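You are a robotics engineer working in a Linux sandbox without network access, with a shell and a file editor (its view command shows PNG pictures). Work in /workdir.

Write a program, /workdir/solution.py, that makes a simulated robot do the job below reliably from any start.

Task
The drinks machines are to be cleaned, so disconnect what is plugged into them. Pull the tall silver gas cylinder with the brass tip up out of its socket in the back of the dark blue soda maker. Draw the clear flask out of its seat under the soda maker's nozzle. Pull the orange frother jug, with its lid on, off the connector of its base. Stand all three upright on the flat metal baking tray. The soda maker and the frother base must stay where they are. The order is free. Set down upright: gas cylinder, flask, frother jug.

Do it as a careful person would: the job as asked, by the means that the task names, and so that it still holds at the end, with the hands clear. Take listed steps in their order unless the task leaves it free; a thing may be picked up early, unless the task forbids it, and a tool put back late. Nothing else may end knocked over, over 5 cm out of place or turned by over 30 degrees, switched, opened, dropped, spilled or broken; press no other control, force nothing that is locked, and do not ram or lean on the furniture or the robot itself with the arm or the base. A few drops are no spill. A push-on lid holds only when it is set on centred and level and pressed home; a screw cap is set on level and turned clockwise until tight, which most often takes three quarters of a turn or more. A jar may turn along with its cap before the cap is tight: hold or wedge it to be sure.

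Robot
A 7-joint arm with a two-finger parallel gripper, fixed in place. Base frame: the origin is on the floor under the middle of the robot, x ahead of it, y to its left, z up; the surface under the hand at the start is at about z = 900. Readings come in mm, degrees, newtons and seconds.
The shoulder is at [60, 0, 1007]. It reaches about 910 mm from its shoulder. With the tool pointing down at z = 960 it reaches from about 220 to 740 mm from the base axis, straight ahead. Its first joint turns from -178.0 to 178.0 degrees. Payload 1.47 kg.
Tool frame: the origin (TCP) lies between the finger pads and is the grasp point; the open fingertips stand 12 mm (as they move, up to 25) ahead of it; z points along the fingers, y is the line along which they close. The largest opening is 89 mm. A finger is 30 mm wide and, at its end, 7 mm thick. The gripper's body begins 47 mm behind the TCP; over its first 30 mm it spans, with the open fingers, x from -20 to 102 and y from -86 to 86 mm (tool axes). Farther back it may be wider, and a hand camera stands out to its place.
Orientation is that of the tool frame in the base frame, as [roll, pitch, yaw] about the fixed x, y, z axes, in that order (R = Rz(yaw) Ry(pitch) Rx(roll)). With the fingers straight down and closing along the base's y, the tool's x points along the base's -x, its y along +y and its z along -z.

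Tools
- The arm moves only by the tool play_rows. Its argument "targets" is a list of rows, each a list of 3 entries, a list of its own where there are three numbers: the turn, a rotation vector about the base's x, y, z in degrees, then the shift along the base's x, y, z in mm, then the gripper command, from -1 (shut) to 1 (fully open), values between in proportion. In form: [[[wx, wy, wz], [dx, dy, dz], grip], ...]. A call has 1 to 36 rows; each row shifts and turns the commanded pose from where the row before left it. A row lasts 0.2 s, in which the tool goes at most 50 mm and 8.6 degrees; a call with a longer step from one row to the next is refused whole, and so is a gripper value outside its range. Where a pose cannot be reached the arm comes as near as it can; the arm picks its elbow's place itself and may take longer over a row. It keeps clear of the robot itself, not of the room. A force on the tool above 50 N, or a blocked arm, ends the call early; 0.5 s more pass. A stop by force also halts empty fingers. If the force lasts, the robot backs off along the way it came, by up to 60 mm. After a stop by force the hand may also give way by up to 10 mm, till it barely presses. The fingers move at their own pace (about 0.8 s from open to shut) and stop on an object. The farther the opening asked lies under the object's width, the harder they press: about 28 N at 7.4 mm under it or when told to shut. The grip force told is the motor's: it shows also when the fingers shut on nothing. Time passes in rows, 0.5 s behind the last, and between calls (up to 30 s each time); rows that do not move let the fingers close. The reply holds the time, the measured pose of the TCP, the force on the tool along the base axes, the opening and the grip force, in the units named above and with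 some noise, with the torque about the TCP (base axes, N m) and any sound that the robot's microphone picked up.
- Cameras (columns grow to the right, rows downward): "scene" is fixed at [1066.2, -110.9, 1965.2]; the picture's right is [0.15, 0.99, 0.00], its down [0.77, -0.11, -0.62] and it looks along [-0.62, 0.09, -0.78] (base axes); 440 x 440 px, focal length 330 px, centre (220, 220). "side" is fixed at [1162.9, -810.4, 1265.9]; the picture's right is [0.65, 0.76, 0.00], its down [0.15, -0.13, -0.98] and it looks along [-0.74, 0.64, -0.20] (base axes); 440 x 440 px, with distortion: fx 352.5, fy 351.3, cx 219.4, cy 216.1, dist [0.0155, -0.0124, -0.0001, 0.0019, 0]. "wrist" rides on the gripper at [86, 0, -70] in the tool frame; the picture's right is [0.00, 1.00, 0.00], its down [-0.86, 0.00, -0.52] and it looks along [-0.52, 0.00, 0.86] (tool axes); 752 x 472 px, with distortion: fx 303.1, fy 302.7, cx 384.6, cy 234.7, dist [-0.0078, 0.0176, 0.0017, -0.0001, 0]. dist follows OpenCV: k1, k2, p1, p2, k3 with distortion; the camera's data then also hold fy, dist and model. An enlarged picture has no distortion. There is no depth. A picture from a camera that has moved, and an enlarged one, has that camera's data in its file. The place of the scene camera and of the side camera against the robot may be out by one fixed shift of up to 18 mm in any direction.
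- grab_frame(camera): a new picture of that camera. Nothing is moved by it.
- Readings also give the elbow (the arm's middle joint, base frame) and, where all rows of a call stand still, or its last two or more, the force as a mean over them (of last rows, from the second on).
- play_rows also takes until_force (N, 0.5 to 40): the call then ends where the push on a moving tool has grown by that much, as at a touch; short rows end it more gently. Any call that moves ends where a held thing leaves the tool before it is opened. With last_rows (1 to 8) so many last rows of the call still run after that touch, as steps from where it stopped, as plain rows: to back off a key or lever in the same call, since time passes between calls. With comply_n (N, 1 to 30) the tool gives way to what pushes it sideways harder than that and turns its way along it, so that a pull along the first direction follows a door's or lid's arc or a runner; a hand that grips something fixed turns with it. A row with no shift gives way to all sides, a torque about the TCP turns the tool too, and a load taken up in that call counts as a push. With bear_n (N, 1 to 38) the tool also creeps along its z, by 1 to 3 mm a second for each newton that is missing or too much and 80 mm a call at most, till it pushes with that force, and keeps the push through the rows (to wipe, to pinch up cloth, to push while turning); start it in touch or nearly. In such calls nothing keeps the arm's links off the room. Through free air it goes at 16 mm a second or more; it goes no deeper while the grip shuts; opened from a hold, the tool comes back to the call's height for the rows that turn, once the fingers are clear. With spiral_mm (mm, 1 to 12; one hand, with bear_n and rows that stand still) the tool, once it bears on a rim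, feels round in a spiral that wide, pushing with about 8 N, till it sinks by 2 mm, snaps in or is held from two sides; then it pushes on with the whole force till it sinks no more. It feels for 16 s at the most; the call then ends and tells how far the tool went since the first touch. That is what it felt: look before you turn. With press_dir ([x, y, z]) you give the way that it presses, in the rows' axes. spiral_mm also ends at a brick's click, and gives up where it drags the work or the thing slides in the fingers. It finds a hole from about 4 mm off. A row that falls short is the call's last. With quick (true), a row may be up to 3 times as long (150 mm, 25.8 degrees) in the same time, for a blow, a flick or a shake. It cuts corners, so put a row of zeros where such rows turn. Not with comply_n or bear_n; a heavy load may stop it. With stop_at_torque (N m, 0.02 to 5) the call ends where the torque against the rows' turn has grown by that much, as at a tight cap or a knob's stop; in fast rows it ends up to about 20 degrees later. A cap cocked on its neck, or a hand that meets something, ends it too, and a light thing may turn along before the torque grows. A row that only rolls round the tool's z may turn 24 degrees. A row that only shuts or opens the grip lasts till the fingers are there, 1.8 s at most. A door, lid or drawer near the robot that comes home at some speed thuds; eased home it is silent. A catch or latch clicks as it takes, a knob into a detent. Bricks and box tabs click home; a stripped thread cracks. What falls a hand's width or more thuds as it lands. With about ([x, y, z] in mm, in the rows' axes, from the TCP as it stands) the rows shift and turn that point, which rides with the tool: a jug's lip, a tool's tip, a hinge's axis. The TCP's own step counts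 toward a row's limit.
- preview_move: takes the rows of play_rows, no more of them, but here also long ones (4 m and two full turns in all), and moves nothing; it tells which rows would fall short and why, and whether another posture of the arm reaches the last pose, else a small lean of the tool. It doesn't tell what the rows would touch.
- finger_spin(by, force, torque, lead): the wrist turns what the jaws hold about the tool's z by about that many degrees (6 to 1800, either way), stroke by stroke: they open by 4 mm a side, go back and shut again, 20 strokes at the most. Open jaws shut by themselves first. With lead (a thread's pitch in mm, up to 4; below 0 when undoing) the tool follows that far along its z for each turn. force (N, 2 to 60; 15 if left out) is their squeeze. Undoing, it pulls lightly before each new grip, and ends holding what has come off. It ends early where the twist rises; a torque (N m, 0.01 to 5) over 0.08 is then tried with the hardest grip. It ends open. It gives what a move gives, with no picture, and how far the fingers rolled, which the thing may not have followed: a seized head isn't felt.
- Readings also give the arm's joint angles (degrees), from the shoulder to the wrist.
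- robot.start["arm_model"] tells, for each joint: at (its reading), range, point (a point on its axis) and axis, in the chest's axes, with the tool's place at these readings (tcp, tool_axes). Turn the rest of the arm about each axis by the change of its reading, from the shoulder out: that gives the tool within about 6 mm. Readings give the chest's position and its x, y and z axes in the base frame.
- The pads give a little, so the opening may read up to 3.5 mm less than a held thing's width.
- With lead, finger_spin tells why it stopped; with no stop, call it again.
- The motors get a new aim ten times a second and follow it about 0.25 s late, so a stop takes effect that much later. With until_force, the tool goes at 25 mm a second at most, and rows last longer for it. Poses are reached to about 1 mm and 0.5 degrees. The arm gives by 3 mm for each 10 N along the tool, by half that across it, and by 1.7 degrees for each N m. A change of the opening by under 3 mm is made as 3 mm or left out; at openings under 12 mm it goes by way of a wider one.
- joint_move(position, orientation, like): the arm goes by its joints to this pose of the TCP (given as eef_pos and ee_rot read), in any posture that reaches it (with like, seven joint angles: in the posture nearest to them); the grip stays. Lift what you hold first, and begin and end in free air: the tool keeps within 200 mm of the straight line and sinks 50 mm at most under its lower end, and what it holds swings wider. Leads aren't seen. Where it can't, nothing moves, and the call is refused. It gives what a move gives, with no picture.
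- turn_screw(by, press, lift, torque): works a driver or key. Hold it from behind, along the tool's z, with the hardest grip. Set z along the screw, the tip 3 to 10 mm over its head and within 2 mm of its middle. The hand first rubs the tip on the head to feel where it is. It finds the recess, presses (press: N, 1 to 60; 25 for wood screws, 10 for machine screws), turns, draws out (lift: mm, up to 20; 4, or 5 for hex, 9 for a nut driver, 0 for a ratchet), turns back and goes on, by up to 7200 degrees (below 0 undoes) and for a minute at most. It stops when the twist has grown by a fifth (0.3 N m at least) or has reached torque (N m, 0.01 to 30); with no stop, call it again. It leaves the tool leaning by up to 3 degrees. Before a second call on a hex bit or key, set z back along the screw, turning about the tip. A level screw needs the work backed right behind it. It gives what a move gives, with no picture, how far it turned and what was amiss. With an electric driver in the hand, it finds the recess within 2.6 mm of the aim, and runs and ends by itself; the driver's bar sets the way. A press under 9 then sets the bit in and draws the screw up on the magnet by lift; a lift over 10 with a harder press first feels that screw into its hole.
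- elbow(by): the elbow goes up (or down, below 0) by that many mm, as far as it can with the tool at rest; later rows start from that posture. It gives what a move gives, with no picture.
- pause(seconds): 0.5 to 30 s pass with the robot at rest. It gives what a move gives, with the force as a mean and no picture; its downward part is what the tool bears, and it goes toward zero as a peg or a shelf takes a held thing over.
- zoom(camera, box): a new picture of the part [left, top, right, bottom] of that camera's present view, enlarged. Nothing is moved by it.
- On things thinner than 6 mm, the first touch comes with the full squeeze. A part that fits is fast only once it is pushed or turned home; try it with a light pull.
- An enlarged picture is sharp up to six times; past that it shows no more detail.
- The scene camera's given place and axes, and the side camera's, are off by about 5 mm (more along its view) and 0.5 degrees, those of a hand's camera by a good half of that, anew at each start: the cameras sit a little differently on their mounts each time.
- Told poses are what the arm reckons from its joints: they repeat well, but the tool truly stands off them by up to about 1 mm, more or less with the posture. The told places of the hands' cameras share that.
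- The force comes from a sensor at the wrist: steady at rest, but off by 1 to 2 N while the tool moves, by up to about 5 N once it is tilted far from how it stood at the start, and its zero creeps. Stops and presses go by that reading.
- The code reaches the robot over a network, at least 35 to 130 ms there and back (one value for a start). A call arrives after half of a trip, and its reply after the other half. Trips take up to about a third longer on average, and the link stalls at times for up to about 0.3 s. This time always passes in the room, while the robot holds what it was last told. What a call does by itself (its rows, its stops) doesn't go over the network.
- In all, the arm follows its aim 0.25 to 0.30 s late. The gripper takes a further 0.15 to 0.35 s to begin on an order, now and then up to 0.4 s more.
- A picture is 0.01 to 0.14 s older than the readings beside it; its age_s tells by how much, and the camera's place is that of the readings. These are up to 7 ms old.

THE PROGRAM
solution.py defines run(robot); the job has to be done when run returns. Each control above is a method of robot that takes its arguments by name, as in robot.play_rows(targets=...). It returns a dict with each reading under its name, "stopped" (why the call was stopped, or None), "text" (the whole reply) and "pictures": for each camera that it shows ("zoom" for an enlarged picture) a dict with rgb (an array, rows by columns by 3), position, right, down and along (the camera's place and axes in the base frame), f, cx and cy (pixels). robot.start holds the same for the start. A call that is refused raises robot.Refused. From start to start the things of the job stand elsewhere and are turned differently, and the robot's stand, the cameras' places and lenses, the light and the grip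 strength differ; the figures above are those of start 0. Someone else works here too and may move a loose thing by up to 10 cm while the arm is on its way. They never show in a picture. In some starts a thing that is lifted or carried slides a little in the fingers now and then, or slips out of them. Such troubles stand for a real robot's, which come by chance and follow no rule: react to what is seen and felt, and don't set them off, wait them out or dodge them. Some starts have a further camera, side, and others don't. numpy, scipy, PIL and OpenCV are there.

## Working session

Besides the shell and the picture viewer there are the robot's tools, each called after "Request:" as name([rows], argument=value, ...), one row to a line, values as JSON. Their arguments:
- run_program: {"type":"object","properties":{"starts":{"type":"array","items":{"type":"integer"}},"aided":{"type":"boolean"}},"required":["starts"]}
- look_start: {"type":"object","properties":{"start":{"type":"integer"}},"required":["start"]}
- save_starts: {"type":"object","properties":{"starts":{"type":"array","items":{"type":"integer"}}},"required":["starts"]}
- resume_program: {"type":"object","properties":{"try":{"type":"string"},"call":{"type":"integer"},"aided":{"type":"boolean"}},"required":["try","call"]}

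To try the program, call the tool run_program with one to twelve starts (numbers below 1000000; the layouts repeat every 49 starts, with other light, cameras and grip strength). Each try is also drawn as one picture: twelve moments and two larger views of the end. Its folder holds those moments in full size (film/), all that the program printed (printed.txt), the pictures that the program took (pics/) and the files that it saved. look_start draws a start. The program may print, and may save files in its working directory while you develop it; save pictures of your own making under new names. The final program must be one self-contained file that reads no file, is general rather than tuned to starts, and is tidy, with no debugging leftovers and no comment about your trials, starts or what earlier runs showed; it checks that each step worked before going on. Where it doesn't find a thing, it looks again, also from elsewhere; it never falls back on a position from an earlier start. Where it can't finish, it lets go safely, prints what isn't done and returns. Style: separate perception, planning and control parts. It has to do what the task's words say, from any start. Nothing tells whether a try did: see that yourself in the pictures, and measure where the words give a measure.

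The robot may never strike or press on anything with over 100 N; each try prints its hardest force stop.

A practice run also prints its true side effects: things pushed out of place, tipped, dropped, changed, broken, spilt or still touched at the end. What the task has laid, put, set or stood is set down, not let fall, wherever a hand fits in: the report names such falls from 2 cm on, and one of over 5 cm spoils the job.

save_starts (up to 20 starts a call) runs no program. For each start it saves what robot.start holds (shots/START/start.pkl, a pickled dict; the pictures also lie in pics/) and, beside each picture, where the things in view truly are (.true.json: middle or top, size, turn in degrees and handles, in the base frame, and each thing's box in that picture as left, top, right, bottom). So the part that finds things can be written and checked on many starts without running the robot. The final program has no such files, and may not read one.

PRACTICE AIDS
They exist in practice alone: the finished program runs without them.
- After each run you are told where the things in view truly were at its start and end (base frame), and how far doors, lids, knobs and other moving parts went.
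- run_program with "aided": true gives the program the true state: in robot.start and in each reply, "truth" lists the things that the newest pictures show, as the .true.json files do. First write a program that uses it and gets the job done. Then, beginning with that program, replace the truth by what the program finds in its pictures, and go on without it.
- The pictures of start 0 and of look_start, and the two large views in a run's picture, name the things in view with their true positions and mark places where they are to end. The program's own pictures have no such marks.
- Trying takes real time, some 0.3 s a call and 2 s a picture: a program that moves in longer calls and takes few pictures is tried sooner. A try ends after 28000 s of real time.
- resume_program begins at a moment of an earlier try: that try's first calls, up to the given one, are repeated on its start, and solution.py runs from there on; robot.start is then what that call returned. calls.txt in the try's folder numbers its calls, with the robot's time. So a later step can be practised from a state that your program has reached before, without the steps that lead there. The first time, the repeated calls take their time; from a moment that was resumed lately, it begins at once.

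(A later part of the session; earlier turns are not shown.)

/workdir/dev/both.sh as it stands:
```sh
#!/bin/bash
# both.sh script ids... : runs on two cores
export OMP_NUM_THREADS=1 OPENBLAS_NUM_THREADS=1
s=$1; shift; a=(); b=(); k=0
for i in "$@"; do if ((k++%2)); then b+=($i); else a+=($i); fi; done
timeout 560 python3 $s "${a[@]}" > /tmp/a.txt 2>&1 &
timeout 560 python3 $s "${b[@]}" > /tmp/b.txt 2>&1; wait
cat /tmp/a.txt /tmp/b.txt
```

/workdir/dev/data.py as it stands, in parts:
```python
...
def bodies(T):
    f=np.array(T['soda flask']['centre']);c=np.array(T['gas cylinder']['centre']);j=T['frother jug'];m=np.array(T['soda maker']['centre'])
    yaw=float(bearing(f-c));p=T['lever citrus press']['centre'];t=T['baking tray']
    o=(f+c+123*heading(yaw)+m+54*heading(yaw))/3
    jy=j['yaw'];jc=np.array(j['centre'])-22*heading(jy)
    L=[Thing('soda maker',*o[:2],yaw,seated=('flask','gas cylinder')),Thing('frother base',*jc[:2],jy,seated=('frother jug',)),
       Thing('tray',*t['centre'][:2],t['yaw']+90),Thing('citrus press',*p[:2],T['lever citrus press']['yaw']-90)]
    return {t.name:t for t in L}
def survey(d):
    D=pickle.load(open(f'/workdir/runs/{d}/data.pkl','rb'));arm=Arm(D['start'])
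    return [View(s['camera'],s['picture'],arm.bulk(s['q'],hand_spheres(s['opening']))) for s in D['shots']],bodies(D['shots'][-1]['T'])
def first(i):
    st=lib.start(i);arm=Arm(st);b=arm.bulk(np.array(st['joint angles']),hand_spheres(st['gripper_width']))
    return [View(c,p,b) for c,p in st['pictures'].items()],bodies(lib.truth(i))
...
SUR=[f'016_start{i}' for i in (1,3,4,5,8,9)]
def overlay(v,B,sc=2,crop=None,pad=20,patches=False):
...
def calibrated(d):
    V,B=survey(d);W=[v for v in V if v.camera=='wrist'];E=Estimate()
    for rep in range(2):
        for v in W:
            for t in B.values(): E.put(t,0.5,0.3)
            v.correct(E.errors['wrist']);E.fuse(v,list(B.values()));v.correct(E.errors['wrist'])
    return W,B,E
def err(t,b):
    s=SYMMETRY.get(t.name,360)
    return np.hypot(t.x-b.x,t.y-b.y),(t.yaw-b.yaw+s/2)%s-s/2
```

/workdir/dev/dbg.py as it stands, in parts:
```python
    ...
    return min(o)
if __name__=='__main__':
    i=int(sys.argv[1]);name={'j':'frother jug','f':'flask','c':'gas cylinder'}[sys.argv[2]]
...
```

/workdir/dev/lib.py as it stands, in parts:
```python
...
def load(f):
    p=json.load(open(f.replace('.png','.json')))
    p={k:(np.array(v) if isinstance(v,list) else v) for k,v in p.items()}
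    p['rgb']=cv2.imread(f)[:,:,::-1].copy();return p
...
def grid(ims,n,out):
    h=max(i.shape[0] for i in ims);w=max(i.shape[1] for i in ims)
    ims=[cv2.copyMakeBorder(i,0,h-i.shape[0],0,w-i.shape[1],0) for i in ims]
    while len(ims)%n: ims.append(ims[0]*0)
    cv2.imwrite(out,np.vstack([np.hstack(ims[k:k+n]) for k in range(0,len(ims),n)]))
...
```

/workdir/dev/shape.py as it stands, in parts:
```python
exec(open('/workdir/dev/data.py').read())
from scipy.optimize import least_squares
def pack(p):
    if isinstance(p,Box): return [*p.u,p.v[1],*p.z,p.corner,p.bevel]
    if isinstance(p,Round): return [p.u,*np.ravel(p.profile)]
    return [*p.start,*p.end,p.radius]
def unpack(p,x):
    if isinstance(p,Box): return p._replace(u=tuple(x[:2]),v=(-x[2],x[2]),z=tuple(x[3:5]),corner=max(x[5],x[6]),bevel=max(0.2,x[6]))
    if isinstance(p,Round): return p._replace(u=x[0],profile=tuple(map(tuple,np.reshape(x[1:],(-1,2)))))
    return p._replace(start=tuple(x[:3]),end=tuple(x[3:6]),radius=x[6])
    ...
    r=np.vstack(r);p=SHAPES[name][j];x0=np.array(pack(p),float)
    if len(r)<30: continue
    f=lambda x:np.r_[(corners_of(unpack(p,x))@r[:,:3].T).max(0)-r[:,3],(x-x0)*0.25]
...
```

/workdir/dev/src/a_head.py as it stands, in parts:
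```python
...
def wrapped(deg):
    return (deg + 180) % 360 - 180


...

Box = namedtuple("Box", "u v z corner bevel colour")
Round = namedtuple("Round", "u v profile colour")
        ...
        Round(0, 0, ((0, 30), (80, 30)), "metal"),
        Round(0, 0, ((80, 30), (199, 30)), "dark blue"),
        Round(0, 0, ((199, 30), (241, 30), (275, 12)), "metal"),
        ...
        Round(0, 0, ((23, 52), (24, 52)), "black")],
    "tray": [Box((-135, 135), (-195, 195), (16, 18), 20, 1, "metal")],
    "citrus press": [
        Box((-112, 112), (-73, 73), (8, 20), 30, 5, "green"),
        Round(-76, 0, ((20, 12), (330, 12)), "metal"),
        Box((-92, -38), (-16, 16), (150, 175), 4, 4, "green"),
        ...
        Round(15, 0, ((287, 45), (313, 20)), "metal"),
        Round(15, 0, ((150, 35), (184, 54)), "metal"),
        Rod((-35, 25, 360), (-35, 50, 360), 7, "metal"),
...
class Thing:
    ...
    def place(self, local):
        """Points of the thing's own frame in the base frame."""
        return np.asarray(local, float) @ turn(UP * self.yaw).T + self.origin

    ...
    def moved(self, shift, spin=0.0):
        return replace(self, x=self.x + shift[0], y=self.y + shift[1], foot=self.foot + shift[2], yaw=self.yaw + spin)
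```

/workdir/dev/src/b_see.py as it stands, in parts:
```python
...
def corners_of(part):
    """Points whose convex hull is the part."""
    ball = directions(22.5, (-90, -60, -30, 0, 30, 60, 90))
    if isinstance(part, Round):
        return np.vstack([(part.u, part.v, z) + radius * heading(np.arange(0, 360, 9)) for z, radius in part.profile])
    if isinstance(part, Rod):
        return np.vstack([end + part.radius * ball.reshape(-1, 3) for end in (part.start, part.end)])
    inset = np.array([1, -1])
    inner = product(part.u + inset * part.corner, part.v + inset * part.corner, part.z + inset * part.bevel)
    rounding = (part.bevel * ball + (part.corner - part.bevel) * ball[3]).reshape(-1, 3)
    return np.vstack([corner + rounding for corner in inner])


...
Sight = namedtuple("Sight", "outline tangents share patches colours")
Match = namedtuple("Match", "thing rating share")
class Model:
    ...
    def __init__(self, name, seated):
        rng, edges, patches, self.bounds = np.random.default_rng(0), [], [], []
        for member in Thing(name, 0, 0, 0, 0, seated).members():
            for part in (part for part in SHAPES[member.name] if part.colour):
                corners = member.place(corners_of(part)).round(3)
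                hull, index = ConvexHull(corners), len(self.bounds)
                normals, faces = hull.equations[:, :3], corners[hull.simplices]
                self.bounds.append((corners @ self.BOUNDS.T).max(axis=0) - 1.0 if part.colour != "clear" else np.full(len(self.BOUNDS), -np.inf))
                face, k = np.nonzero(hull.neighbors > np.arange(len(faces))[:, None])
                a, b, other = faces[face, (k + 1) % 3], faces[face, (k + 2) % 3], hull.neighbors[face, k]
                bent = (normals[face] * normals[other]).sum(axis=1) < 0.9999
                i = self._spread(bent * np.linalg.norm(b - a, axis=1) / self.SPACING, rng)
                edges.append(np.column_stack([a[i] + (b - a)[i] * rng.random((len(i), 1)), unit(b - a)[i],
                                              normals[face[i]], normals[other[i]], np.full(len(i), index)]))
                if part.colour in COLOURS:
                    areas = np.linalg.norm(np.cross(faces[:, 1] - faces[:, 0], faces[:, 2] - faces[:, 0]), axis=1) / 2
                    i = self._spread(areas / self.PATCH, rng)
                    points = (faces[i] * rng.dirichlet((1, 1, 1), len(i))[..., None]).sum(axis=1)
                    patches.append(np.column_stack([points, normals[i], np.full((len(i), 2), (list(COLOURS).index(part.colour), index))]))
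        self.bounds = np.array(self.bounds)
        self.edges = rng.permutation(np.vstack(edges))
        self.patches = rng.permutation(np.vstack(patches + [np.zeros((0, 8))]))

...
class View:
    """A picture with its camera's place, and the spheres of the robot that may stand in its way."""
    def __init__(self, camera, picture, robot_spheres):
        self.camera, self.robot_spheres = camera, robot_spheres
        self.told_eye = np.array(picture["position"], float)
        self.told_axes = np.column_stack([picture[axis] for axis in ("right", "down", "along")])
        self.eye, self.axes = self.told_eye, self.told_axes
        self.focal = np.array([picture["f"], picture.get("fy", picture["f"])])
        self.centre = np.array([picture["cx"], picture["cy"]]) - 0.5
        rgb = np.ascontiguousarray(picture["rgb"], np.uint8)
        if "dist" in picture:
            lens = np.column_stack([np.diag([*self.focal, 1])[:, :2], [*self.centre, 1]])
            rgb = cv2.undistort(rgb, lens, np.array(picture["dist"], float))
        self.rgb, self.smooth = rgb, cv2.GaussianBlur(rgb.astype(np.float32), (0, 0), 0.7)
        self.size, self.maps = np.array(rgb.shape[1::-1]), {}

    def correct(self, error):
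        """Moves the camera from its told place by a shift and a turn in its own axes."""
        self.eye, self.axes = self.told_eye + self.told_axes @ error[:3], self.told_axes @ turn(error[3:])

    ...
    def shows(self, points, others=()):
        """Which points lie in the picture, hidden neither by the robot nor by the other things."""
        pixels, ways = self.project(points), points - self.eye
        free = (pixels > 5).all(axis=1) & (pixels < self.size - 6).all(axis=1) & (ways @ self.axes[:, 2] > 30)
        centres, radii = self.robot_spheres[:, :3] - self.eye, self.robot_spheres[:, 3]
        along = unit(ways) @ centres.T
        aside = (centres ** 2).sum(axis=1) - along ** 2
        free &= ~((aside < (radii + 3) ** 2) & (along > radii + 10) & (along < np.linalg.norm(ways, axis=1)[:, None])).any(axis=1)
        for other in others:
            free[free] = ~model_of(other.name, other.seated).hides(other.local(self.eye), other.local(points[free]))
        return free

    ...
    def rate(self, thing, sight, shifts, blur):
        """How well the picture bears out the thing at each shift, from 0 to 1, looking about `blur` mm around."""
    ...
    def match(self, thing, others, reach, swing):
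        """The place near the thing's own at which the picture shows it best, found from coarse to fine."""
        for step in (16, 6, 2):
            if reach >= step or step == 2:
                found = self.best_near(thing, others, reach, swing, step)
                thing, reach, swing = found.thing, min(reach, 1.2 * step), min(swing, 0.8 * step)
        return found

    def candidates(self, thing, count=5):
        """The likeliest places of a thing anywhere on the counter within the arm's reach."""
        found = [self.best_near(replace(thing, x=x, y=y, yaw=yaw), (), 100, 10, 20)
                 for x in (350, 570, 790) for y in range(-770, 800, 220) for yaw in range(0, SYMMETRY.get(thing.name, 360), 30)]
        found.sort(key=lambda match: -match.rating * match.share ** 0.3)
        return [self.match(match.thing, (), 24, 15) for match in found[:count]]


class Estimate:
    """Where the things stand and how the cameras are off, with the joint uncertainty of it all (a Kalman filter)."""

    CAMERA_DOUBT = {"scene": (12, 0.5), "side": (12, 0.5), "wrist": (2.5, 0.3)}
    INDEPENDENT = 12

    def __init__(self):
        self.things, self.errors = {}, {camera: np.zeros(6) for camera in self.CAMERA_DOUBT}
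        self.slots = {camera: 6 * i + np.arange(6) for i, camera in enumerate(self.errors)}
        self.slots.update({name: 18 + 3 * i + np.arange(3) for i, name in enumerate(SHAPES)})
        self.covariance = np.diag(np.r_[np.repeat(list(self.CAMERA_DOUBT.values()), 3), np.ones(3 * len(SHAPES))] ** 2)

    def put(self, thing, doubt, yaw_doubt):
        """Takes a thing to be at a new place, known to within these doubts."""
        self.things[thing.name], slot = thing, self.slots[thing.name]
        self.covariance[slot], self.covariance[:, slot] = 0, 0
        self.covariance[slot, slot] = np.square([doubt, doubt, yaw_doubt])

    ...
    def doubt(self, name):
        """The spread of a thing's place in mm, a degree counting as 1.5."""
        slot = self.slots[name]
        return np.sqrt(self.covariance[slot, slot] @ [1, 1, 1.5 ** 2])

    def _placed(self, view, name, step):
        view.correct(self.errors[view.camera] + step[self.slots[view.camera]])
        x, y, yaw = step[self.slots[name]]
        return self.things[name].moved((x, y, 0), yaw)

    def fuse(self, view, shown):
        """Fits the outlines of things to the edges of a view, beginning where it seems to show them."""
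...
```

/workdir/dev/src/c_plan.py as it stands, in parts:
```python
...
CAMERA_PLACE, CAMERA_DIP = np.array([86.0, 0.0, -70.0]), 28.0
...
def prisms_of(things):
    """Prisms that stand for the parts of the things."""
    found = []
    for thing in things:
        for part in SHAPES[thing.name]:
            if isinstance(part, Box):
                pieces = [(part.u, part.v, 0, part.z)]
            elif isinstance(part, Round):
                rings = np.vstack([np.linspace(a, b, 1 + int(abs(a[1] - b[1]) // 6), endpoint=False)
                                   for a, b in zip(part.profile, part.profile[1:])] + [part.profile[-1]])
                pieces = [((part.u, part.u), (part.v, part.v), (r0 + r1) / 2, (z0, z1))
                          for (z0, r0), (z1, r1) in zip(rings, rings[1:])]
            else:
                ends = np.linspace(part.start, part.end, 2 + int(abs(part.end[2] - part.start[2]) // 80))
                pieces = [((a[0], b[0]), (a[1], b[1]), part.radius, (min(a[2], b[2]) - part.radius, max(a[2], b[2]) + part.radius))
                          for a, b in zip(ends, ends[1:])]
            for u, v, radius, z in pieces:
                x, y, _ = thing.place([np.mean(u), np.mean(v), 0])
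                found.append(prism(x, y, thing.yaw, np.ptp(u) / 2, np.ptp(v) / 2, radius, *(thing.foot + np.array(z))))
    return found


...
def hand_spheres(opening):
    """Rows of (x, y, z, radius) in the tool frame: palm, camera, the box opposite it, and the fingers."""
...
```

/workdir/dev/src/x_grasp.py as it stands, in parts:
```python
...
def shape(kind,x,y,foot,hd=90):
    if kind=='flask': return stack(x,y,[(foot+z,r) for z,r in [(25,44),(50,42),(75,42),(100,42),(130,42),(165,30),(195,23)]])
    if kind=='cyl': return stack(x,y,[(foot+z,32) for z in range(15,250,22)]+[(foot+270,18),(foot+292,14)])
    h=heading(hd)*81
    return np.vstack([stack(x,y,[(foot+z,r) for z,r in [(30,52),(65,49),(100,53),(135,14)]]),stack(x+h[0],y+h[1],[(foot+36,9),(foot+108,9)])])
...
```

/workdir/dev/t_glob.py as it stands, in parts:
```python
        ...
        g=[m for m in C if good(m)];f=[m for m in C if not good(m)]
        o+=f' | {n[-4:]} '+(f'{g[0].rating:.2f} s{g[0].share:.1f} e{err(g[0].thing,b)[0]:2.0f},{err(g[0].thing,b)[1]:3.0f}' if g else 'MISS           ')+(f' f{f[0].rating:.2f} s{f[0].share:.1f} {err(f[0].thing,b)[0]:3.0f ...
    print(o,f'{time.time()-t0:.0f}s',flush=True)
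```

```bash
cd /workdir && python3 - <<'E'
s=open('dev/src/b_see.py').read()
s=s.replace('''        return [self.match(match.thing, (), 24, 15) for match in found[:count]]

''','''        return [self.match(match.thing, (), 24, 15) for match in found[:count]]

    def handle(self, frother, others):
        """The frother turned so that its jug's handle fits the picture best, rated by the handle alone."""
        found = []
        for yaw in range(0, 360, 5):
            turned = replace(frother, yaw=yaw)
            whole = self.sight(turned, others, 600)
            on_edge, on_face = (points[:, 0] > 60 for points in (whole.outline, whole.patches))
            if on_edge.sum() > 20:
                sight = Sight(whole.outline[on_edge], whole.tangents[on_edge], 1.0, whole.patches[on_face], whole.colours[on_face])
                found.append(Match(turned, float(self.rate(turned, sight, np.zeros((1, 3)), 1.5)[0]), 1.0))
        return max(found, key=lambda match: match.rating, default=Match(frother, 0.0, 0.0))

''')
s=s.replace('''    def _placed(self''','''    def mismatch(self, view, name):
        """How far, in mm, a thing may seem to be from its place in a view."""
        variance = self.covariance[self.slots[view.camera], self.slots[view.camera]]
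        per_degree = np.radians(np.linalg.norm(self.things[name].origin - view.eye))
        return np.clip(4 + 2.5 * np.sqrt(self.doubt(name) ** 2 + variance[:3].sum() + per_degree ** 2 * variance[3:].sum()), 6, 48)

    def _placed(self''')
s+='''

class Tracker(Estimate):
    """Finds the things in views, follows them, and notices when one has been moved."""

    FAIR, GOOD = 0.3, 0.42

    def find(self, thing, views):
        """Looks for a thing all over the counter; the place that the views bear out best is taken."""
        others = self.others(thing.name)
        for view in views:
            view.correct(self.errors[view.camera])

        def support(place):
            matches = [view.match(place, others, 36, 5) for view in views]
            return sum(match.share * (match.rating - self.FAIR) for match in matches if match.share > 0.2)

        places = [match.thing for view in views for match in view.candidates(thing) if match.rating > self.FAIR]
        votes = [support(place) for place in places]
        if places and max(votes) > 0.1:
            self.put(places[np.argmax(votes)], 25, 8)
        return thing.name in self.things

    def update(self, view):
        """Takes in a view. Tells for each thing that it should show: "seen", "moved" or "missing"."""
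        view.correct(self.errors[view.camera])
        report, shown = {}, []
        for name, thing in list(self.things.items()):
            others, reach = self.others(name), self.mismatch(view, name)
            found = view.match(thing, others, reach, min(reach / 3, 10))
            if found.share < 0.3:
                continue
            report[name] = "seen" if found.rating > self.FAIR else "missing"
            wide = view.match(thing, others, 130, 24)
            self.log = getattr(self, 'log', []) + [(view.camera, name, found, wide, reach)]
            if wide.share > 0.5 and wide.rating > max(self.GOOD, 1.35 * found.rating):
                found, report[name] = wide, "moved"
                self.put(found.thing, 20, 8)
            if report[name] != "missing":
                shown.append(found.thing)
        if shown:
            self.fuse(view, shown)
        return report
'''
open('dev/src/b_see.py','w').write(s)
E
cat > dev/t_first.py <<'E'
exec(open('/workdir/dev/data.py').read())
import time
def show(K,B): return ' | '.join(f'{n[-4:]} '+(f'{err(K.things[n],b)[0]:4.1f} {err(K.things[n],b)[1]:5.1f} d{K.doubt(n):4.1f}' if n in K.things else 'MISS') for n,b in B.items())
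def begin(V,B):
    K=Tracker();V=sorted(V,key=lambda v:v.camera)
    for n,b in B.items(): K.find(Thing(n,0,0,seated=b.seated),V)
    return K,[(v.camera[:2],{n[-4:]:r[:3] for n,r in K.update(v).items() if r!='seen' or v.camera=='wrist'}) for v in V]
if __name__=='__main__':
  for i in map(int,sys.argv[1:]):
    V,B=first(i);t0=time.time()
    if i%2: V=[v for v in V if v.camera!='side']
    K,R=begin(V,B)
    print(f'{i:2d}',show(K,B),' '.join(c+':'+','.join(k+('' if x=='see' else '='+x) for k,x in r.items()) for c,r in R if r),f'{time.time()-t0:.0f}s',flush=True)
E
dev/both.sh dev/t_first.py $(seq 0 22) $(seq 24 29)
```

```text
 0 aker  0.4  -0.1 d 4.0 | base  1.1  -1.1 d 5.3 | tray  2.1  -0.2 d 4.7 | ress  1.6  -0.2 d 4.1 wr:aker,base=mis,ress 14s
 2 aker  4.2  -0.4 d 3.8 | base  4.4  -0.2 d 4.3 | tray  4.9  -0.4 d 4.8 | ress  3.1   1.6 d 4.2 wr:aker,base,ress 16s
 4 aker  2.2  -0.1 d 4.4 | base  2.2  -0.5 d 5.2 | tray 17.0   0.4 d 4.3 | ress  3.1  -1.8 d 4.1 wr:aker,base,tray,ress 15s
 6 aker  7.3  -0.5 d 4.8 | base  7.0 179.1 d 6.0 | tray  4.3  -0.1 d 4.2 | ress  6.4  -0.8 d 4.2 wr:aker,tray,ress 15s
 8 aker  4.8   0.4 d 4.2 | base  4.3   0.9 d 4.9 | tray  5.4   0.2 d 4.2 | ress  7.8   1.0 d 3.9 wr:aker,tray,ress 15s
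10 aker  0.8  -0.1 d 3.9 | base  1.7   0.0 d 4.1 | tray 13.7  -0.3 d 5.6 | ress  2.2  -1.7 d 4.6 wr:aker,base,ress 15s
12 aker  3.1  -0.3 d 4.0 | base  2.0  70.4 d 5.7 | tray  2.8  -0.1 d 4.1 | ress  3.5   0.2 d 4.0 wr:aker,tray,ress 13s
14 aker  2.4   0.5 d 3.8 | base  4.5  76.1 d 5.8 | tray  5.7  -0.3 d 4.5 | ress  3.2  -1.1 d 4.0 si:base=mis wr:aker,tray,ress 13s
16 aker  1.0   0.2 d 4.3 | base  2.5   0.1 d 5.1 | tray  3.3   0.1 d 4.1 | ress  1.3   1.8 d 3.9 wr:aker,tray,ress 15s
18 aker  0.1   0.3 d 3.7 | base  0.5  -5.8 d 4.6 | tray  2.7   0.0 d 4.3 | ress  0.8   1.0 d 4.0 wr:aker,base,tray,ress 17s
20 aker  3.4  -0.1 d 3.8 | base  3.0  -0.1 d 4.3 | tray  7.6  -0.6 d 6.3 | ress  5.9   2.7 d 4.7 wr:aker,ress 13s
22 aker  1.8   2.4 d 4.2 | base  3.2   0.4 d 5.8 | tray  6.4   0.2 d 4.1 | ress  5.7   0.8 d 4.0 wr:aker,tray,ress 13s
25 aker  2.1  -0.2 d 3.7 | base  1.4   0.8 d 4.4 | tray  0.8  -0.5 d 5.3 | ress  3.0   0.2 d 4.2 wr:aker,base,ress 8s
27 aker  3.6  -0.1 d 3.6 | base  2.3   0.4 d 4.8 | tray 14.2  -0.4 d 6.0 | ress  5.9   0.4 d 4.5 wr:aker,ress 9s
29 aker  4.9   0.5 d 4.2 | base  1.2   1.7 d 5.3 | tray  4.5   0.4 d 4.5 | ress 11.6   3.7 d 4.1 wr:aker,tray,ress 8s
 1 aker  3.0  -0.3 d 3.7 | base  5.2  -0.5 d 4.5 | tray  3.9  -0.3 d 4.8 | ress  2.6   0.9 d 4.3 wr:aker,base,tray,ress 9s
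 3 aker  3.5   0.0 d 4.2 | base  4.0  26.3 d 7.9 | tray  4.0   0.0 d 4.5 | ress  4.5  -0.1 d 4.1 wr:aker,tray,ress 8s
 5 aker  4.0   0.2 d 4.1 | base  5.1   0.9 d 4.8 | tray  3.4  -0.6 d 4.9 | ress  3.7   0.1 d 4.3 wr:aker,tray,ress 10s
 7 aker  4.4   0.3 d 5.8 | base  3.3 151.7 d 8.6 | tray  2.7   0.0 d 4.2 | ress  4.5   0.7 d 4.2 wr:tray,ress 9s
 9 aker  6.2   0.3 d 6.7 | base  6.9   0.0 d 9.5 | tray  4.8  -0.1 d 4.4 | ress  3.1  -0.8 d 4.7 wr:tray,ress 7s
11 aker  1.1  -0.2 d 4.1 | base  1.9  88.6 d 6.4 | tray 20.0  -0.2 d 5.4 | ress  1.7   1.2 d 4.4 wr:aker,ress 9s
13 aker  4.0  -0.0 d 4.8 | base  3.2   0.7 d 5.4 | tray  7.5   0.1 d 4.3 | ress  6.1  -0.2 d 4.1 wr:aker,base,tray,ress 9s
15 aker  6.2   0.4 d 4.0 | base  6.9  -1.9 d 5.5 | tray  9.7  -0.4 d 4.5 | ress  3.6  -2.6 d 4.1 wr:aker,base,tray,ress 9s
17 aker  3.2  -0.0 d 4.0 | base  3.3  -0.4 d 5.8 | tray  7.7  -3.7 d 5.1 | ress  2.3   1.4 d 4.1 wr:aker,tray,ress 9s
19 aker  3.9   0.7 d 5.1 | base  3.5  11.4 d 6.8 | tray  5.1   0.5 d 4.2 | ress  2.7   0.1 d 4.2 wr:aker,tray,ress 8s
21 aker  4.8  -0.1 d 4.0 | base MISS | tray  9.0  -0.3 d 4.8 | ress  6.1   2.6 d 4.2 wr:aker,tray,ress 8s
24 aker  7.7   0.3 d 4.8 | base  5.9   1.0 d 5.5 | tray  3.0   0.3 d 4.3 | ress 12.2   2.3 d 4.2 wr:aker,base=mis,tray,ress 16s
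26 aker  3.1   0.5 d 5.4 | base  3.7  56.2 d 8.2 | tray  6.7   0.3 d 4.2 | ress  2.4   1.1 d 4.4 wr:tray,ress 14s
28 aker  5.9   0.1 d 4.0 | base  3.4   0.1 d 4.7 | tray  8.6  -0.1 d 4.3 | ress  9.1   2.0 d 3.9 wr:aker,base,tray,ress 14s
```

```bash
cd /workdir && cat > /tmp/t.py <<'E'
exec(open('/workdir/dev/data.py').read())
ims=[]
for i in (0,24,21):
    V,B=first(i);v=[v for v in V if v.camera=='wrist'][0];ims.append(overlay(v,B,1))
    print(i,v.match(B['frother base'],[b for b in B.values() if b.name!='frother base'],20,5))
W,B,E=calibrated(SUR[1]);ims.append(overlay(W[2],B,2,'tray',20)[:472,:752])
W,B,E=calibrated(SUR[4]);ims.append(overlay(W[2],B,2,'tray',20)[:472,:752])
W,B,E=calibrated(SUR[3]);ims.append(overlay(W[0],{'citrus press':B['citrus press']},2,'citrus press',20)[-472:,-752:])
lib.grid(ims,2,'/tmp/v.png')
E
python3 /tmp/t.py
```

```text
0 Match(thing=Thing(name='frother base', x=np.float64(560.0), y=np.float64(442.0), yaw=np.float64(94.8), foot=np.float64(900.0), seated=('frother jug',)), rating=0.2563272236925256, share=np.float64(0.3776223776223776))
24 Match(thing=Thing(name='frother base', x=np.float64(544.0), y=np.float64(520.0), yaw=np.float64(85.0), foot=np.float64(900.0), seated=('frother jug',)), rating=0.2272523638759144, share=np.float64(0.3028169014084507))
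21 Match(thing=Thing(name='frother base', x=np.float64(460.0), y=np.float64(500.0), yaw=90.0, foot=900.0, seated=('frother jug',)), rating=0.0, share=np.float64(0.0))
```

View /tmp/v.png

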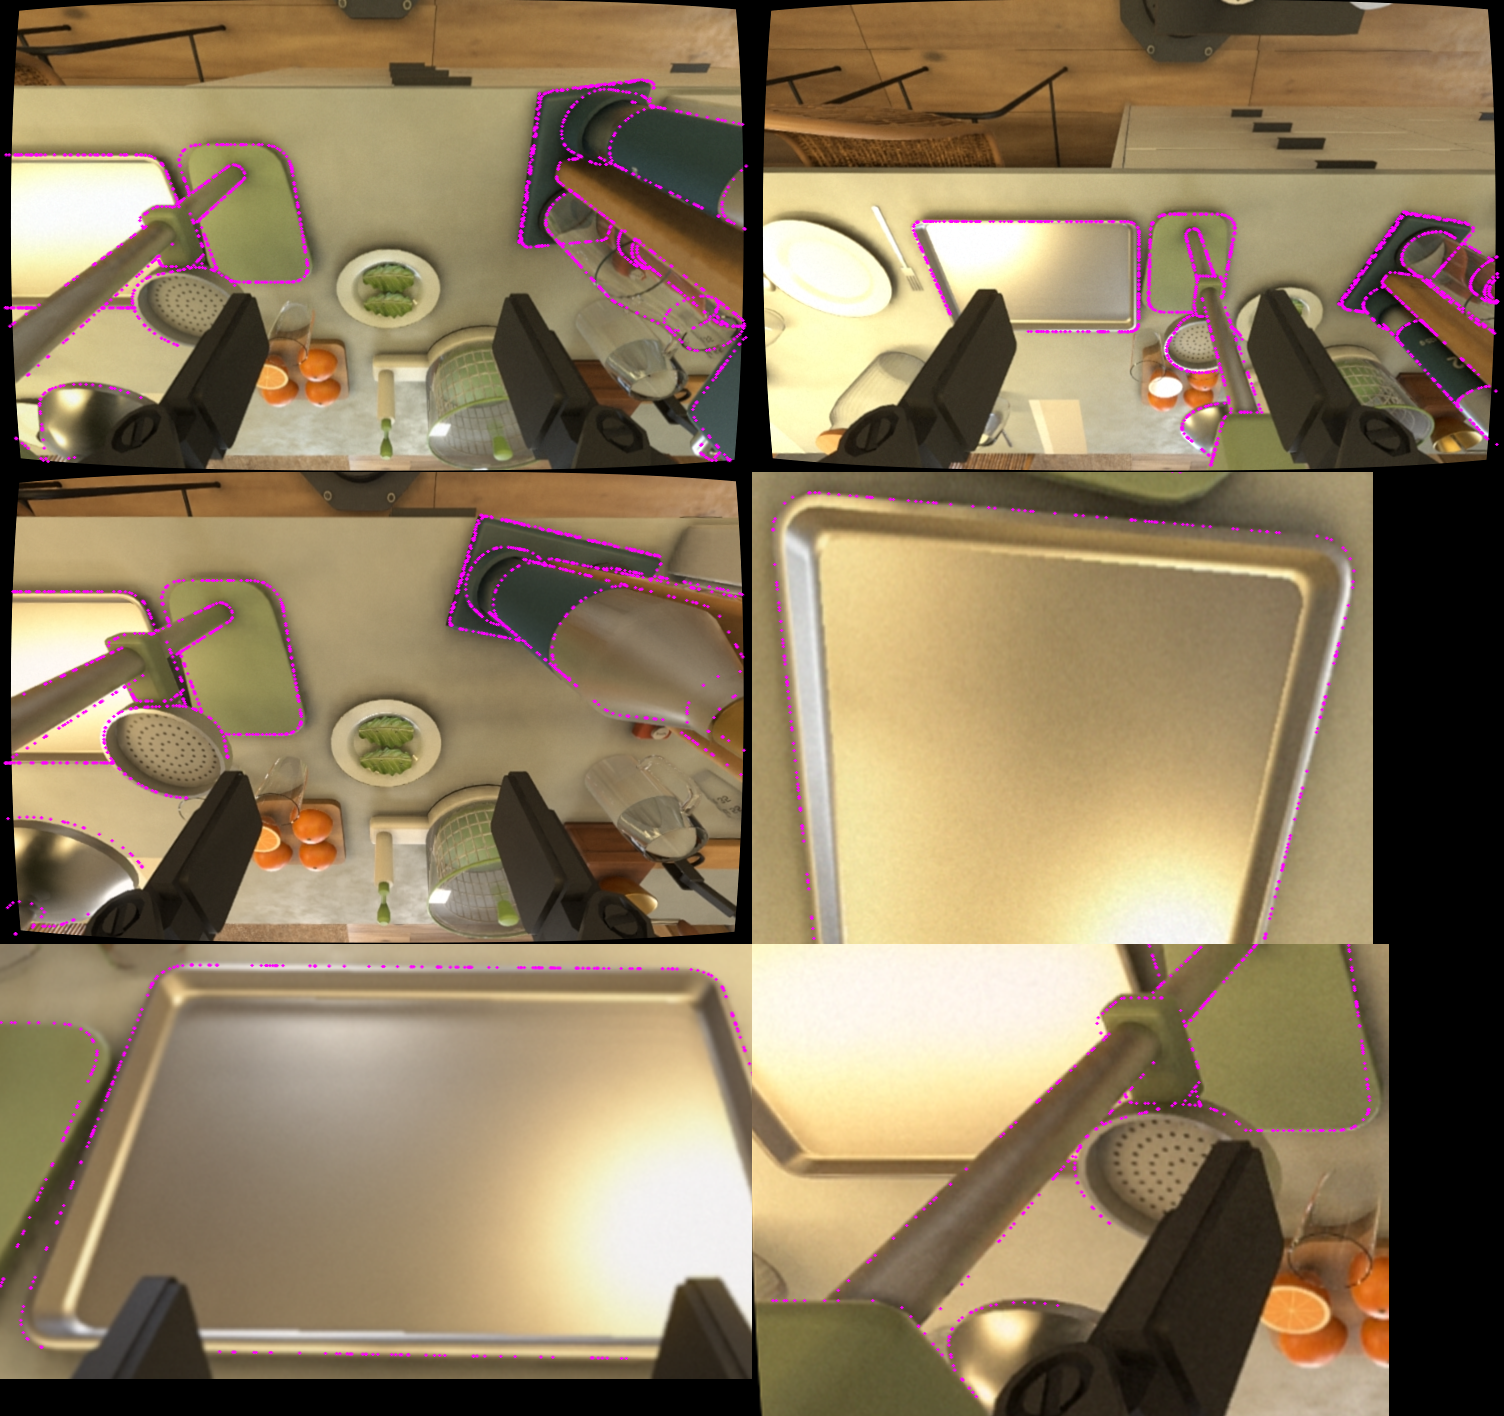

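```bash
cd /workdir && python3 - <<'E'
import re
s=open('dev/src/a_head.py').read()
s=s.replace('Box = namedtuple("Box", "u v z corner bevel colour")','Box = namedtuple("Box", "u half_widths z corner bevel colour")')
s=re.sub(r'(Box\(\([^)]*\)), \(-(\d+), \d+\)',r'\1, (\2, \2)',s)
s=s.replace('''"tray": [Box((-135, 135), (195, 195), (16, 18), 20, 1, "metal")],''','''"tray": [
        Box((-135, 135), (195, 195), (16, 18), 20, 1, "hollow"),
        Box((-122, 122), (182, 182), (2, 3), 8, 0.5, "metal")],''')
s=s.replace('Box((-112, 112), (73, 73), (8, 20), 30, 5, "green")','Box((-114, 114), (64, 82), (8, 20), 30, 5, "green")')
s=s.replace('Round(-76, 0, ((20, 12)','Round(-77, 0, ((20, 12)').replace('Box((-92, -38), (16, 16), (150, 175)','Box((-94, -36), (16, 16), (151, 172)').replace('(150, 35), (184, 54)','(150, 35), (183, 54)')
s=s.replace('Box((-51.5, 42), (39, 39), (272, 325), 9, 9,','Box((-52, 42), (40, 40), (272, 325), 10, 10,').replace('Box((-51.5, 43), (39, 39), (263','Box((-52, 43), (40, 40), (263').replace('(199, 30)','(200, 30)')
open('dev/src/a_head.py','w').write(s)
s=open('dev/src/b_see.py').read()
s=s.replace('''    inner = product(part.u + inset * part.corner, part.v + inset * part.corner, part.z + inset * part.bevel)
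''','''    inner = [(u, side * (half - part.corner), z) for u, half in zip(part.u + inset * part.corner, part.half_widths)
             for side in inset for z in part.z + inset * part.bevel]
''').replace('if part.colour != "clear" else','if part.colour != "hollow" else')
s=s.replace('''            rgb = cv2.undistort(rgb, lens, np.array(picture["dist"], float))
''','''            source = cv2.initUndistortRectifyMap(lens, np.array(picture["dist"], float), None, lens, rgb.shape[1::-1], cv2.CV_32FC2)[0]
            rgb = cv2.remap(rgb, source, None, cv2.INTER_LINEAR, borderMode=cv2.BORDER_REPLICATE)
''').replace('''(pixels > 5).all(axis=1) & (pixels < self.size - 6).all(axis=1)''','''(np.abs((pixels + 0.5) / self.size - 0.5) < 0.475).all(axis=1)''')
s=s.replace("return sum(match.share * (match.rating - self.FAIR) for match in matches if match.share > 0.2)","return sum(match.share ** 2 * (match.rating - self.FAIR) for match in matches if match.share > 0.2)")
open('dev/src/b_see.py','w').write(s)
s=open('dev/src/c_plan.py').read()
s=s.replace("pieces = [(part.u, part.v, 0, part.z)]","pieces = [(part.u, (-max(part.half_widths), max(part.half_widths)), 0, part.z)]")
open('dev/src/c_plan.py','w').write(s)
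s=open('dev/shape.py').read()
s=s.replace("[*p.u,p.v[1],*p.z,p.corner,p.bevel]","[*p.u,p.half_widths[0],*p.z,p.corner,p.bevel,p.half_widths[1]]").replace("v=(-x[2],x[2])","half_widths=(x[2],x[7])").replace("    if len(r)<30: continue","    if len(r)<30 or name not in sys.argv[2:]: continue")
open('dev/shape.py','w').write(s)
E
python3 dev/shape.py 2.5 tray 'citrus press'; cat > /tmp/t.py <<'E'
exec(open('/workdir/dev/data.py').read())
V,B=first(21);v=[v for v in V if v.camera=='scene'][0];n='frother base'
for v in V: print(v.camera,[(round(m.thing.x),round(m.thing.y),round(m.rating,2),round(m.share,2)) for m in v.candidates(B[n])],v.match(B[n],[b for b in B.values() if b.name!=n],36,5)[1:])
E
python3 /tmp/t.py
```

```text
016_start1 [ 0.04  1.31 -4.8   0.35  0.19 -0.09]
016_start3 [ 3.3  -0.74 -4.07  0.15  0.21  0.14]
016_start4 [-0.9  -0.68 -2.64  0.25 -0.11  0.01]
016_start5 [-0.17 -0.39 -7.31 -0.11 -0.06  0.  ]
016_start8 [ 0.88  0.35 -5.01 -0.02 -0.02 -0.  ]
016_start9 [-0.83 -0.07  1.64  0.38 -0.04 -0.02]
tray 0 4073 0.74->0.74 [-135.  135.  195.   16.   18.   20.    1.  195.] -> [-134.9  134.8  194.7   15.8   17.6   20.1    0.9  194.7]
tray 1 3590 1.35->1.05 [-122.   122.   182.     2.     3.     8.     0.5  182. ] -> [-120.8  124.   182.1    1.3    2.7   10.     0.7  181.2]
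citrus press 0 3478 1.51->0.88 [-114.  114.   64.    8.   20.   30.    5.   82.] -> [-113.1  111.7   62.1   12.9   14.7   32.8    0.2   82.2]
citrus press 1 2198 0.49->0.44 [-77.  20.  12. 330.  12.] -> [-77.2  19.9  11.8 330.   11.8]
citrus press 2 578 0.56->0.40 [-94. -36.  16. 151. 172.   4.   4.  16.] -> [-94.9 -31.5  15.6 150.8 172.5   4.8   4.4  15.1]
citrus press 3 829 0.61->0.39 [-99.  37.  27. 330. 390.  10.  10.  27.] -> [-99.7  36.4  27.5 330.8 390.1  10.9  10.3  27.5]
citrus press 4 162 0.69->0.49 [ 15. 313.   8. 430.   8.] -> [ 15.3 312.4   7.5 430.3   7.2]
citrus press 5 442 0.86->0.62 [ 15. 287.  45. 313.  20.] -> [ 14.8 286.3  44.5 313.   22.2]
citrus press 6 1204 1.21->1.19 [ 15. 150.  35. 183.  54.] -> [ 14.7 150.1  34.8 182.8  53.6]
citrus press 7 55 0.75->0.37 [-35.  25. 360. -35.  50. 360.   7.] -> [-34.7  24.8 360.7 -35.5  50.3 360.4   6.3]
citrus press 8 309 0.69->0.53 [-36.  50. 360. -60.  50. 535.   6.] -> [-35.7  48.8 361.7 -61.5  51.3 534.8   5.1]
scene [(466, 502, 0.52, np.float64(1.0)), (468, 502, 0.47, np.float64(1.0)), (468, 502, 0.47, np.float64(1.0)), (466, 502, 0.48, np.float64(1.0)), (468, 502, 0.47, np.float64(1.0))] (0.5334647724706035, np.float64(1.0))
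wrist [(280, 460, 0.17, np.float64(0.33)), (316, 222, 0.16, np.float64(1.0)), (344, 258, 0.16, np.float64(1.0)), (340, 254, 0.16, np.float64(1.0)), (346, 262, 0.15, np.float64(1.0))] (0.0, np.float64(0.0))
side [(460, 502, 0.49, np.float64(1.0)), (460, 504, 0.47, np.float64(1.0)), (462, 502, 0.5, np.float64(1.0)), (462, 502, 0.51, np.float64(1.0)), (452, 508, 0.46, np.float64(1.0))] (0.5055257965423888, np.float64(1.0))
```

```bash
cd /workdir && sed -i 's/Box((-114, 114), (64, 82), (8, 20), 30, 5, "green")/Box((-113, 113), (62, 82), (11, 17), 33, 2, "green")/; s/Box((-94, -36), (16, 16), (151, 172)/Box((-95, -32), (15, 15), (151, 172)/; s/(2, 3), 8, 0.5, "metal"/(1.5, 2.5), 10, 0.5, "metal"/' dev/src/a_head.py && cat > dev/t_seq.py <<'E'
exec(open('/workdir/dev/t_first.py').read().split("if __name__")[0])
for d in sys.argv[1:]:
    V,B=survey('016_start'+d);n0=[i for i,v in enumerate(V) if v.camera=='wrist'][1]
    K,R=begin([v for v in V[:n0] if v.camera!='side'],B);print(d,show(K,B))
    for v in V[n0:]:
        t0=time.time();K.log=[];r=K.update(v);t1=time.time()-t0
        h='';f=K.things['frother base']
        if np.linalg.norm(v.eye-f.origin)<560 and r.get('frother base')=='seen':
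            m=v.handle(f,K.others(f.name));h=f'H {m.thing.yaw} {m.rating:.2f}'
            if m.rating>0.45 and abs(wrapped(m.thing.yaw-f.yaw))>6: K.put(m.thing,4,5);K.update(v)
        print(' ',show(K,B),' '.join(f'{n[-4:]}:{a.rating:.2f}/{a.share:.1f}'+('' if r[n]=='seen' else r[n]) for c,n,a,w,re in K.log if n in r),h,f'{t1:.1f}s')
    print('   ',K.errors['wrist'].round(1),K.errors['scene'].round(1))
E
dev/both.sh dev/t_seq.py 1 3 4 5 8 9 | sed 's/ d[ 0-9.]* |/ |/g'
```

```text
1 aker  2.9  -0.1 | base  4.6  -0.6 | tray  3.6  -0.3 | ress  3.3   0.1 d 4.3
  aker  3.3  -0.0 | base  4.2  -0.4 | tray  4.4  -0.1 | ress  3.5  -0.1 d 3.0 tray:0.93/1.0 ress:0.59/0.8  0.4s
  aker  0.8   0.1 | base  1.0  -0.4 | tray  1.2  -0.1 | ress  0.9  -0.1 d 1.0 tray:0.84/0.9 ress:0.72/0.3  0.3s
  aker  1.0   0.0 | base  1.7  -0.4 | tray  1.1  -0.1 | ress  1.1  -0.1 d 1.0 aker:0.62/1.0 base:0.52/0.5  0.4s
  aker  1.1   0.0 | base  1.8  -0.4 | tray  1.3  -0.1 | ress  1.2  -0.1 d 0.9 aker:0.65/1.0 base:0.69/1.0 tray:0.94/0.7 ress:0.59/0.4  0.7s
  aker  1.0   0.1 | base  1.8  -0.3 | tray  1.3  -0.0 | ress  1.2  -0.1 d 0.9 base:0.65/1.0 H 90 0.80 0.4s
  aker  1.1   0.1 | base  1.8  -0.4 | tray  1.3  -0.0 | ress  1.2  -0.1 d 0.9 aker:0.67/1.0 base:0.70/1.0 tray:0.93/0.6  0.5s
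    [-0.6  0.9 -4.6  0.2  0.2 -0. ] [17.1  2.   3.6  0.2 -0.1  0.1]
4 aker  7.3  -0.1 | base  7.5  -0.6 | tray  3.6  -0.5 | ress  5.7   0.1 d 4.2
  aker  1.5  -0.1 | base  1.6  -0.6 | tray  2.0  -0.4 | ress  1.1   0.1 d 1.3 ress:0.66/0.8  0.4s
  aker  1.6  -0.0 | base  2.5  -0.5 | tray  0.3  -0.2 | ress  0.5   0.1 d 1.0 tray:0.85/0.8 ress:0.73/0.4  0.4s
  aker  0.6  -0.1 | base  0.8  -0.4 | tray  0.3  -0.1 | ress  0.6   0.1 d 0.9 aker:0.58/1.0  0.3s
  aker  0.4  -0.0 | base  0.6  -0.2 | tray  0.3  -0.1 | ress  0.5   0.2 d 0.9 aker:0.66/1.0 base:0.67/0.7 H 90 0.74 0.4s
  aker  0.4  -0.1 | base  0.4  -0.3 | tray  0.2  -0.1 | ress  0.5   0.2 d 0.9 aker:0.70/0.7 base:0.71/1.0 H 90 0.81 0.5s
  aker  0.4  -0.1 | base  0.4  -0.3 | tray  0.2  -0.1 | ress  0.4   0.2 d 0.9 aker:0.69/1.0 base:0.69/0.7 H 90 0.71 0.5s
    [-0.9 -1.2 -2.6  0.2 -0.1 -0.1] [11.1 -3.   9.2 -0.3 -0.3 -0.1]
8 aker  4.2  -0.1 | base MISS | tray  3.1   0.3 | ress  4.3   0.1 d 4.0
Traceback (most recent call last):
  File "/workdir/dev/t_seq.py", line 7, in <module>
    h='';f=K.things['frother base']
           ~~~~~~~~^^^^^^^^^^^^^^^^
KeyError: 'frother base'
3 aker  4.2  -0.1 | base  3.8  51.6 | tray  3.6   0.1 | ress  3.3  -0.1 d 4.0
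  aker  2.0  -0.2 | base  1.4  51.5 | tray  0.1   0.0 | ress  1.7  -0.1 d 1.1 aker:0.73/0.5 tray:0.92/0.5 ress:0.61/0.9  0.5s
  aker  1.9  -0.3 | base  1.4  51.5 | tray  0.5  -0.0 | ress  1.8  -0.1 d 1.0 tray:0.88/1.0  0.3s
  aker  1.6  -0.1 | base  1.2  51.2 | tray  0.6   0.0 | ress  1.9  -0.1 d 1.0 aker:0.62/1.0 base:0.55/1.0  0.5s
  aker  1.1  -0.1 | base  0.9  51.2 | tray  0.2   0.0 | ress  1.6  -0.1 d 1.0 aker:0.58/1.0  0.3s
  aker  1.2  -0.1 | base  1.5  -0.6 | tray  0.1   0.1 | ress  1.6  -0.1 d 1.0 aker:0.59/0.5 base:0.62/1.0 aker:0.64/0.5 base:0.68/1.0 H 90 0.77 0.4s
  aker  1.1  -0.0 | base  1.7  -0.5 | tray  0.1   0.1 | ress  1.6  -0.1 d 1.0 aker:0.62/0.9 base:0.65/1.0 H 90 0.55 0.4s
    [ 2.8 -0.6 -4.8  0.2  0.2  0.1] [10.4 11.8  5.3 -0.3  0.1  0.5]
5 aker  3.8   0.2 | base  5.0 -155.9 | tray  1.8   0.1 | ress  4.7   0.1 d 4.2
  aker  1.0   0.0 | base  1.1 -155.9 | tray  6.1  -0.0 | ress  1.4   0.1 d 1.2 aker:0.58/0.8 tray:0.86/0.5 ress:0.61/0.9  0.6s
  aker  2.5   0.3 | base  2.5 -155.7 | tray  4.3   0.3 | ress  1.8   0.4 d 1.1 tray:0.86/1.0  0.5s
  aker  2.0   0.3 | base  1.5 -155.7 | tray  4.1   0.3 | ress  1.5   0.3 d 1.1 aker:0.67/1.0  0.3s
  aker  1.1   0.3 | base  1.1  -0.8 | tray  4.1   0.2 | ress  1.4   0.2 d 1.1 aker:0.65/0.5 base:0.61/1.0 aker:0.64/0.4 base:0.71/1.0 H 90 0.79 0.4s
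  aker  1.0   0.3 | base  1.4  -0.5 | tray  4.0   0.2 | ress  1.4   0.2 d 1.1 aker:0.63/1.0 base:0.65/0.4  0.4s
    [-0.7 -0.1 -6.3 -0.1 -0.  -0.2] [-1.7 -2.1 13.8  0.2  0.2 -0.1]
9 aker  6.1  -0.2 | base  5.6  -0.5 | tray  4.4  -0.3 | ress  3.4  -0.4 d 4.6
  aker  1.9  -0.0 | base  1.0  -0.4 | tray  1.9  -0.1 | ress  1.3  -0.1 d 1.5 ress:0.67/0.9  0.3s
  aker  1.8   0.0 | base  1.3  -0.3 | tray  1.9   0.0 | ress  1.1   0.0 d 1.3 tray:0.92/1.0  0.3s
  aker  1.2   0.4 | base  2.3  -0.0 | tray  2.0   0.1 | ress  1.3   0.1 d 1.2 aker:0.63/1.0 base:0.65/0.7  0.4s
  aker  0.5   0.3 | base  1.4  -0.0 | tray  1.6  -0.0 | ress  0.7   0.1 d 1.1 aker:0.64/1.0 base:0.70/1.0 tray:0.89/0.6 ress:0.52/0.4  0.5s
  aker  0.5   0.2 | base  1.5  -0.3 | tray  1.4  -0.0 | ress  0.7   0.1 d 1.0 aker:0.72/0.3 base:0.73/1.0 H 90 0.82 0.3s
  aker  0.5   0.3 | base  1.4  -0.3 | tray  1.3  -0.0 | ress  0.7   0.2 d 1.0 aker:0.59/1.0 base:0.56/0.7  0.4s
    [-1.1 -0.3  0.9  0.3 -0.  -0.1] [-5.9 -2.7  0.9  0.  -0.5  0. ]
```

```bash
cd /workdir && cat > /tmp/t.py <<'E'
exec(open('/workdir/dev/data.py').read())
import inspect
for d in SUR:
    W,B,E=calibrated(d);f=B['frother base'];oth=[b for b in B.values() if b is not f];o=d[-1]
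    for v in W:
        D=np.linalg.norm(v.eye-f.origin)
        if D>800 or v.sight(f,oth).share<0.3: continue
        R={}
        for yaw in range(0,360,5):
            t=replace(f,yaw=yaw);w=v.sight(t,oth,600);a,b=(p[:,0]>60 for p in (w.outline,w.patches))
            if a.sum()>20: R[yaw]=(v.rate(t,Sight(w.outline[a],w.tangents[a],1,w.patches[b],w.colours[b]),np.zeros((1,3)),1.5)[0],a.sum(),b.sum())
        bad=max([(r[0],y,r[1],r[2]) for y,r in R.items() if abs(y-90)>12],default=(0,0,0,0))
        o+=f' | D{D:.0f} t{R.get(90,(0,))[0]:.2f} f{bad[0]:.2f}@{bad[1]} n{bad[2]},{bad[3]}'
    print(o)
def wv(f,op):
    p=lib.load(f);ax=np.column_stack([p[k] for k in ('right','down','along')])
    rot=ax@np.array([[0,-.857,-.516],[1,0,0],[0,-.516,.857]]).T;pos=p['position']-rot@CAMERA_PLACE;h=hand_spheres(op)
    return View('wrist',p,np.c_[h[:,:3]@rot.T+pos,h[:,3]])
V,B=first(26);tr=B['tray']
P=[Thing(n,*tr.place(d)[:2],0,903) for n,d in (('flask',(60,70,3)),('gas cylinder',(-70,110,3)))]
for f in ('081','089','122','123','125','132'):
    v=wv(f'/workdir/runs/014_start26/pics/{f}_wrist.png',50)
    print(f,[(t.name,*np.round(v.match(t,[],14,0)[1:],2),*np.round([v.match(t.moved(s),[],14,0).rating for s in ([70,0,0],[-70,0,0],[0,70,0],[0,-70,0])],2)) for t in P])
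E
python3 /tmp/t.py | sed 's/np.float64//g'; grep -A3 '@ open' runs/014_start26/printed.txt | cut -c1-90
```

```text
1 | D627 t0.60 f0.25@10 n32,5 | D711 t0.00 f0.18@210 n30,2 | D643 t0.73 f0.25@245 n63,7 | D366 t0.77 f0.40@330 n25,5 | D628 t0.72 f0.25@240 n62,7
3 | D579 t0.63 f0.24@190 n59,3 | D491 t0.76 f0.07@220 n54,6 | D524 t0.58 f0.31@190 n60,2
4 | D513 t0.75 f0.18@255 n64,6 | D434 t0.82 f0.26@150 n55,4 | D517 t0.72 f0.16@255 n60,6
5 | D399 t0.87 f0.28@145 n56,3 | D594 t0.80 f0.06@175 n38,2
8 | D583 t0.00 f0.32@335 n65,7 | D606 t0.76 f0.18@260 n64,6 | D417 t0.81 f0.24@245 n61,6 | D542 t0.29 f0.17@315 n63,7
9 | D680 t0.61 f0.33@5 n22,5 | D569 t0.77 f0.22@245 n65,6 | D451 t0.83 f0.38@150 n56,4 | D691 t0.00 f0.36@270 n26,4
081 [('flask', (0.45), (0.35), (0.33), (0.0), (0.08), (0.3)), ('gas cylinder', (0.0), (0.0), (0.0), (0.0), (0.0), (0.0))]
089 [('flask', (0.28), (0.31), (0.43), (0.49), (0.1), (0.22)), ('gas cylinder', (0.0), (0.06), (0.05), (0.0), (0.0), (0.0))]
122 [('flask', (0.28), (0.87), (0.29), (0.09), (0.43), (0.22)), ('gas cylinder', (0.0), (0.03), (0.25), (0.0), (0.0), (0.2))]
123 [('flask', (0.29), (0.87), (0.27), (0.09), (0.42), (0.2)), ('gas cylinder', (0.0), (0.03), (0.21), (0.0), (0.0), (0.16))]
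125 [('flask', (0.22), (1.0), (0.22), (0.22), (0.32), (0.24)), ('gas cylinder', (0.33), (0.33), (0.06), (0.0), (0.0), (0.26))]
132 [('flask', (0.2), (0.83), (0.13), (0.54), (0.37), (0.23)), ('gas cylinder', (0.71), (0.8), (0.2), (0.0), (0.54), (0.19))]
@ open play_rows 92.9 [531.1, -444.6, 997.8] [-179.9, -53.7, -40.1] F [-0.2, 0.3, 0.0] T [
   m [-28.  23.  26.   0.   0.   0.   0.] qerr 0.7 perr 0.8 0.0 room -85.0
   m [-0. -0. 75.  0.  0.  0.  0.] qerr 0.6 perr 1.0 0.1 room -10.0
===== flask
--
@ open play_rows 163.8 [574.2, -342.0, 1110.2] [-178.7, 85.0, -148.2] F [0.0, 0.2, 0.6] T 
   m [-43. -25.   4.   0.   0.   0.   0.] qerr 0.7 perr 0.6 0.1 room -115.0
   m [ 0. -1. 67.  0. -0. -0.  0.] qerr 0.6 perr 0.4 0.4 room -49.0
===== gas cylinder
--
@ open play_rows 246.0 [445.8, -295.0, 1203.3] [179.2, -84.8, -29.4] F [0.3, 0.0, 0.5] T [
   m [-39.  22.   4.   0.   0.   0.   0.] qerr 3.3 perr 0.7 0.1 room -108.0
                                                                                          
```

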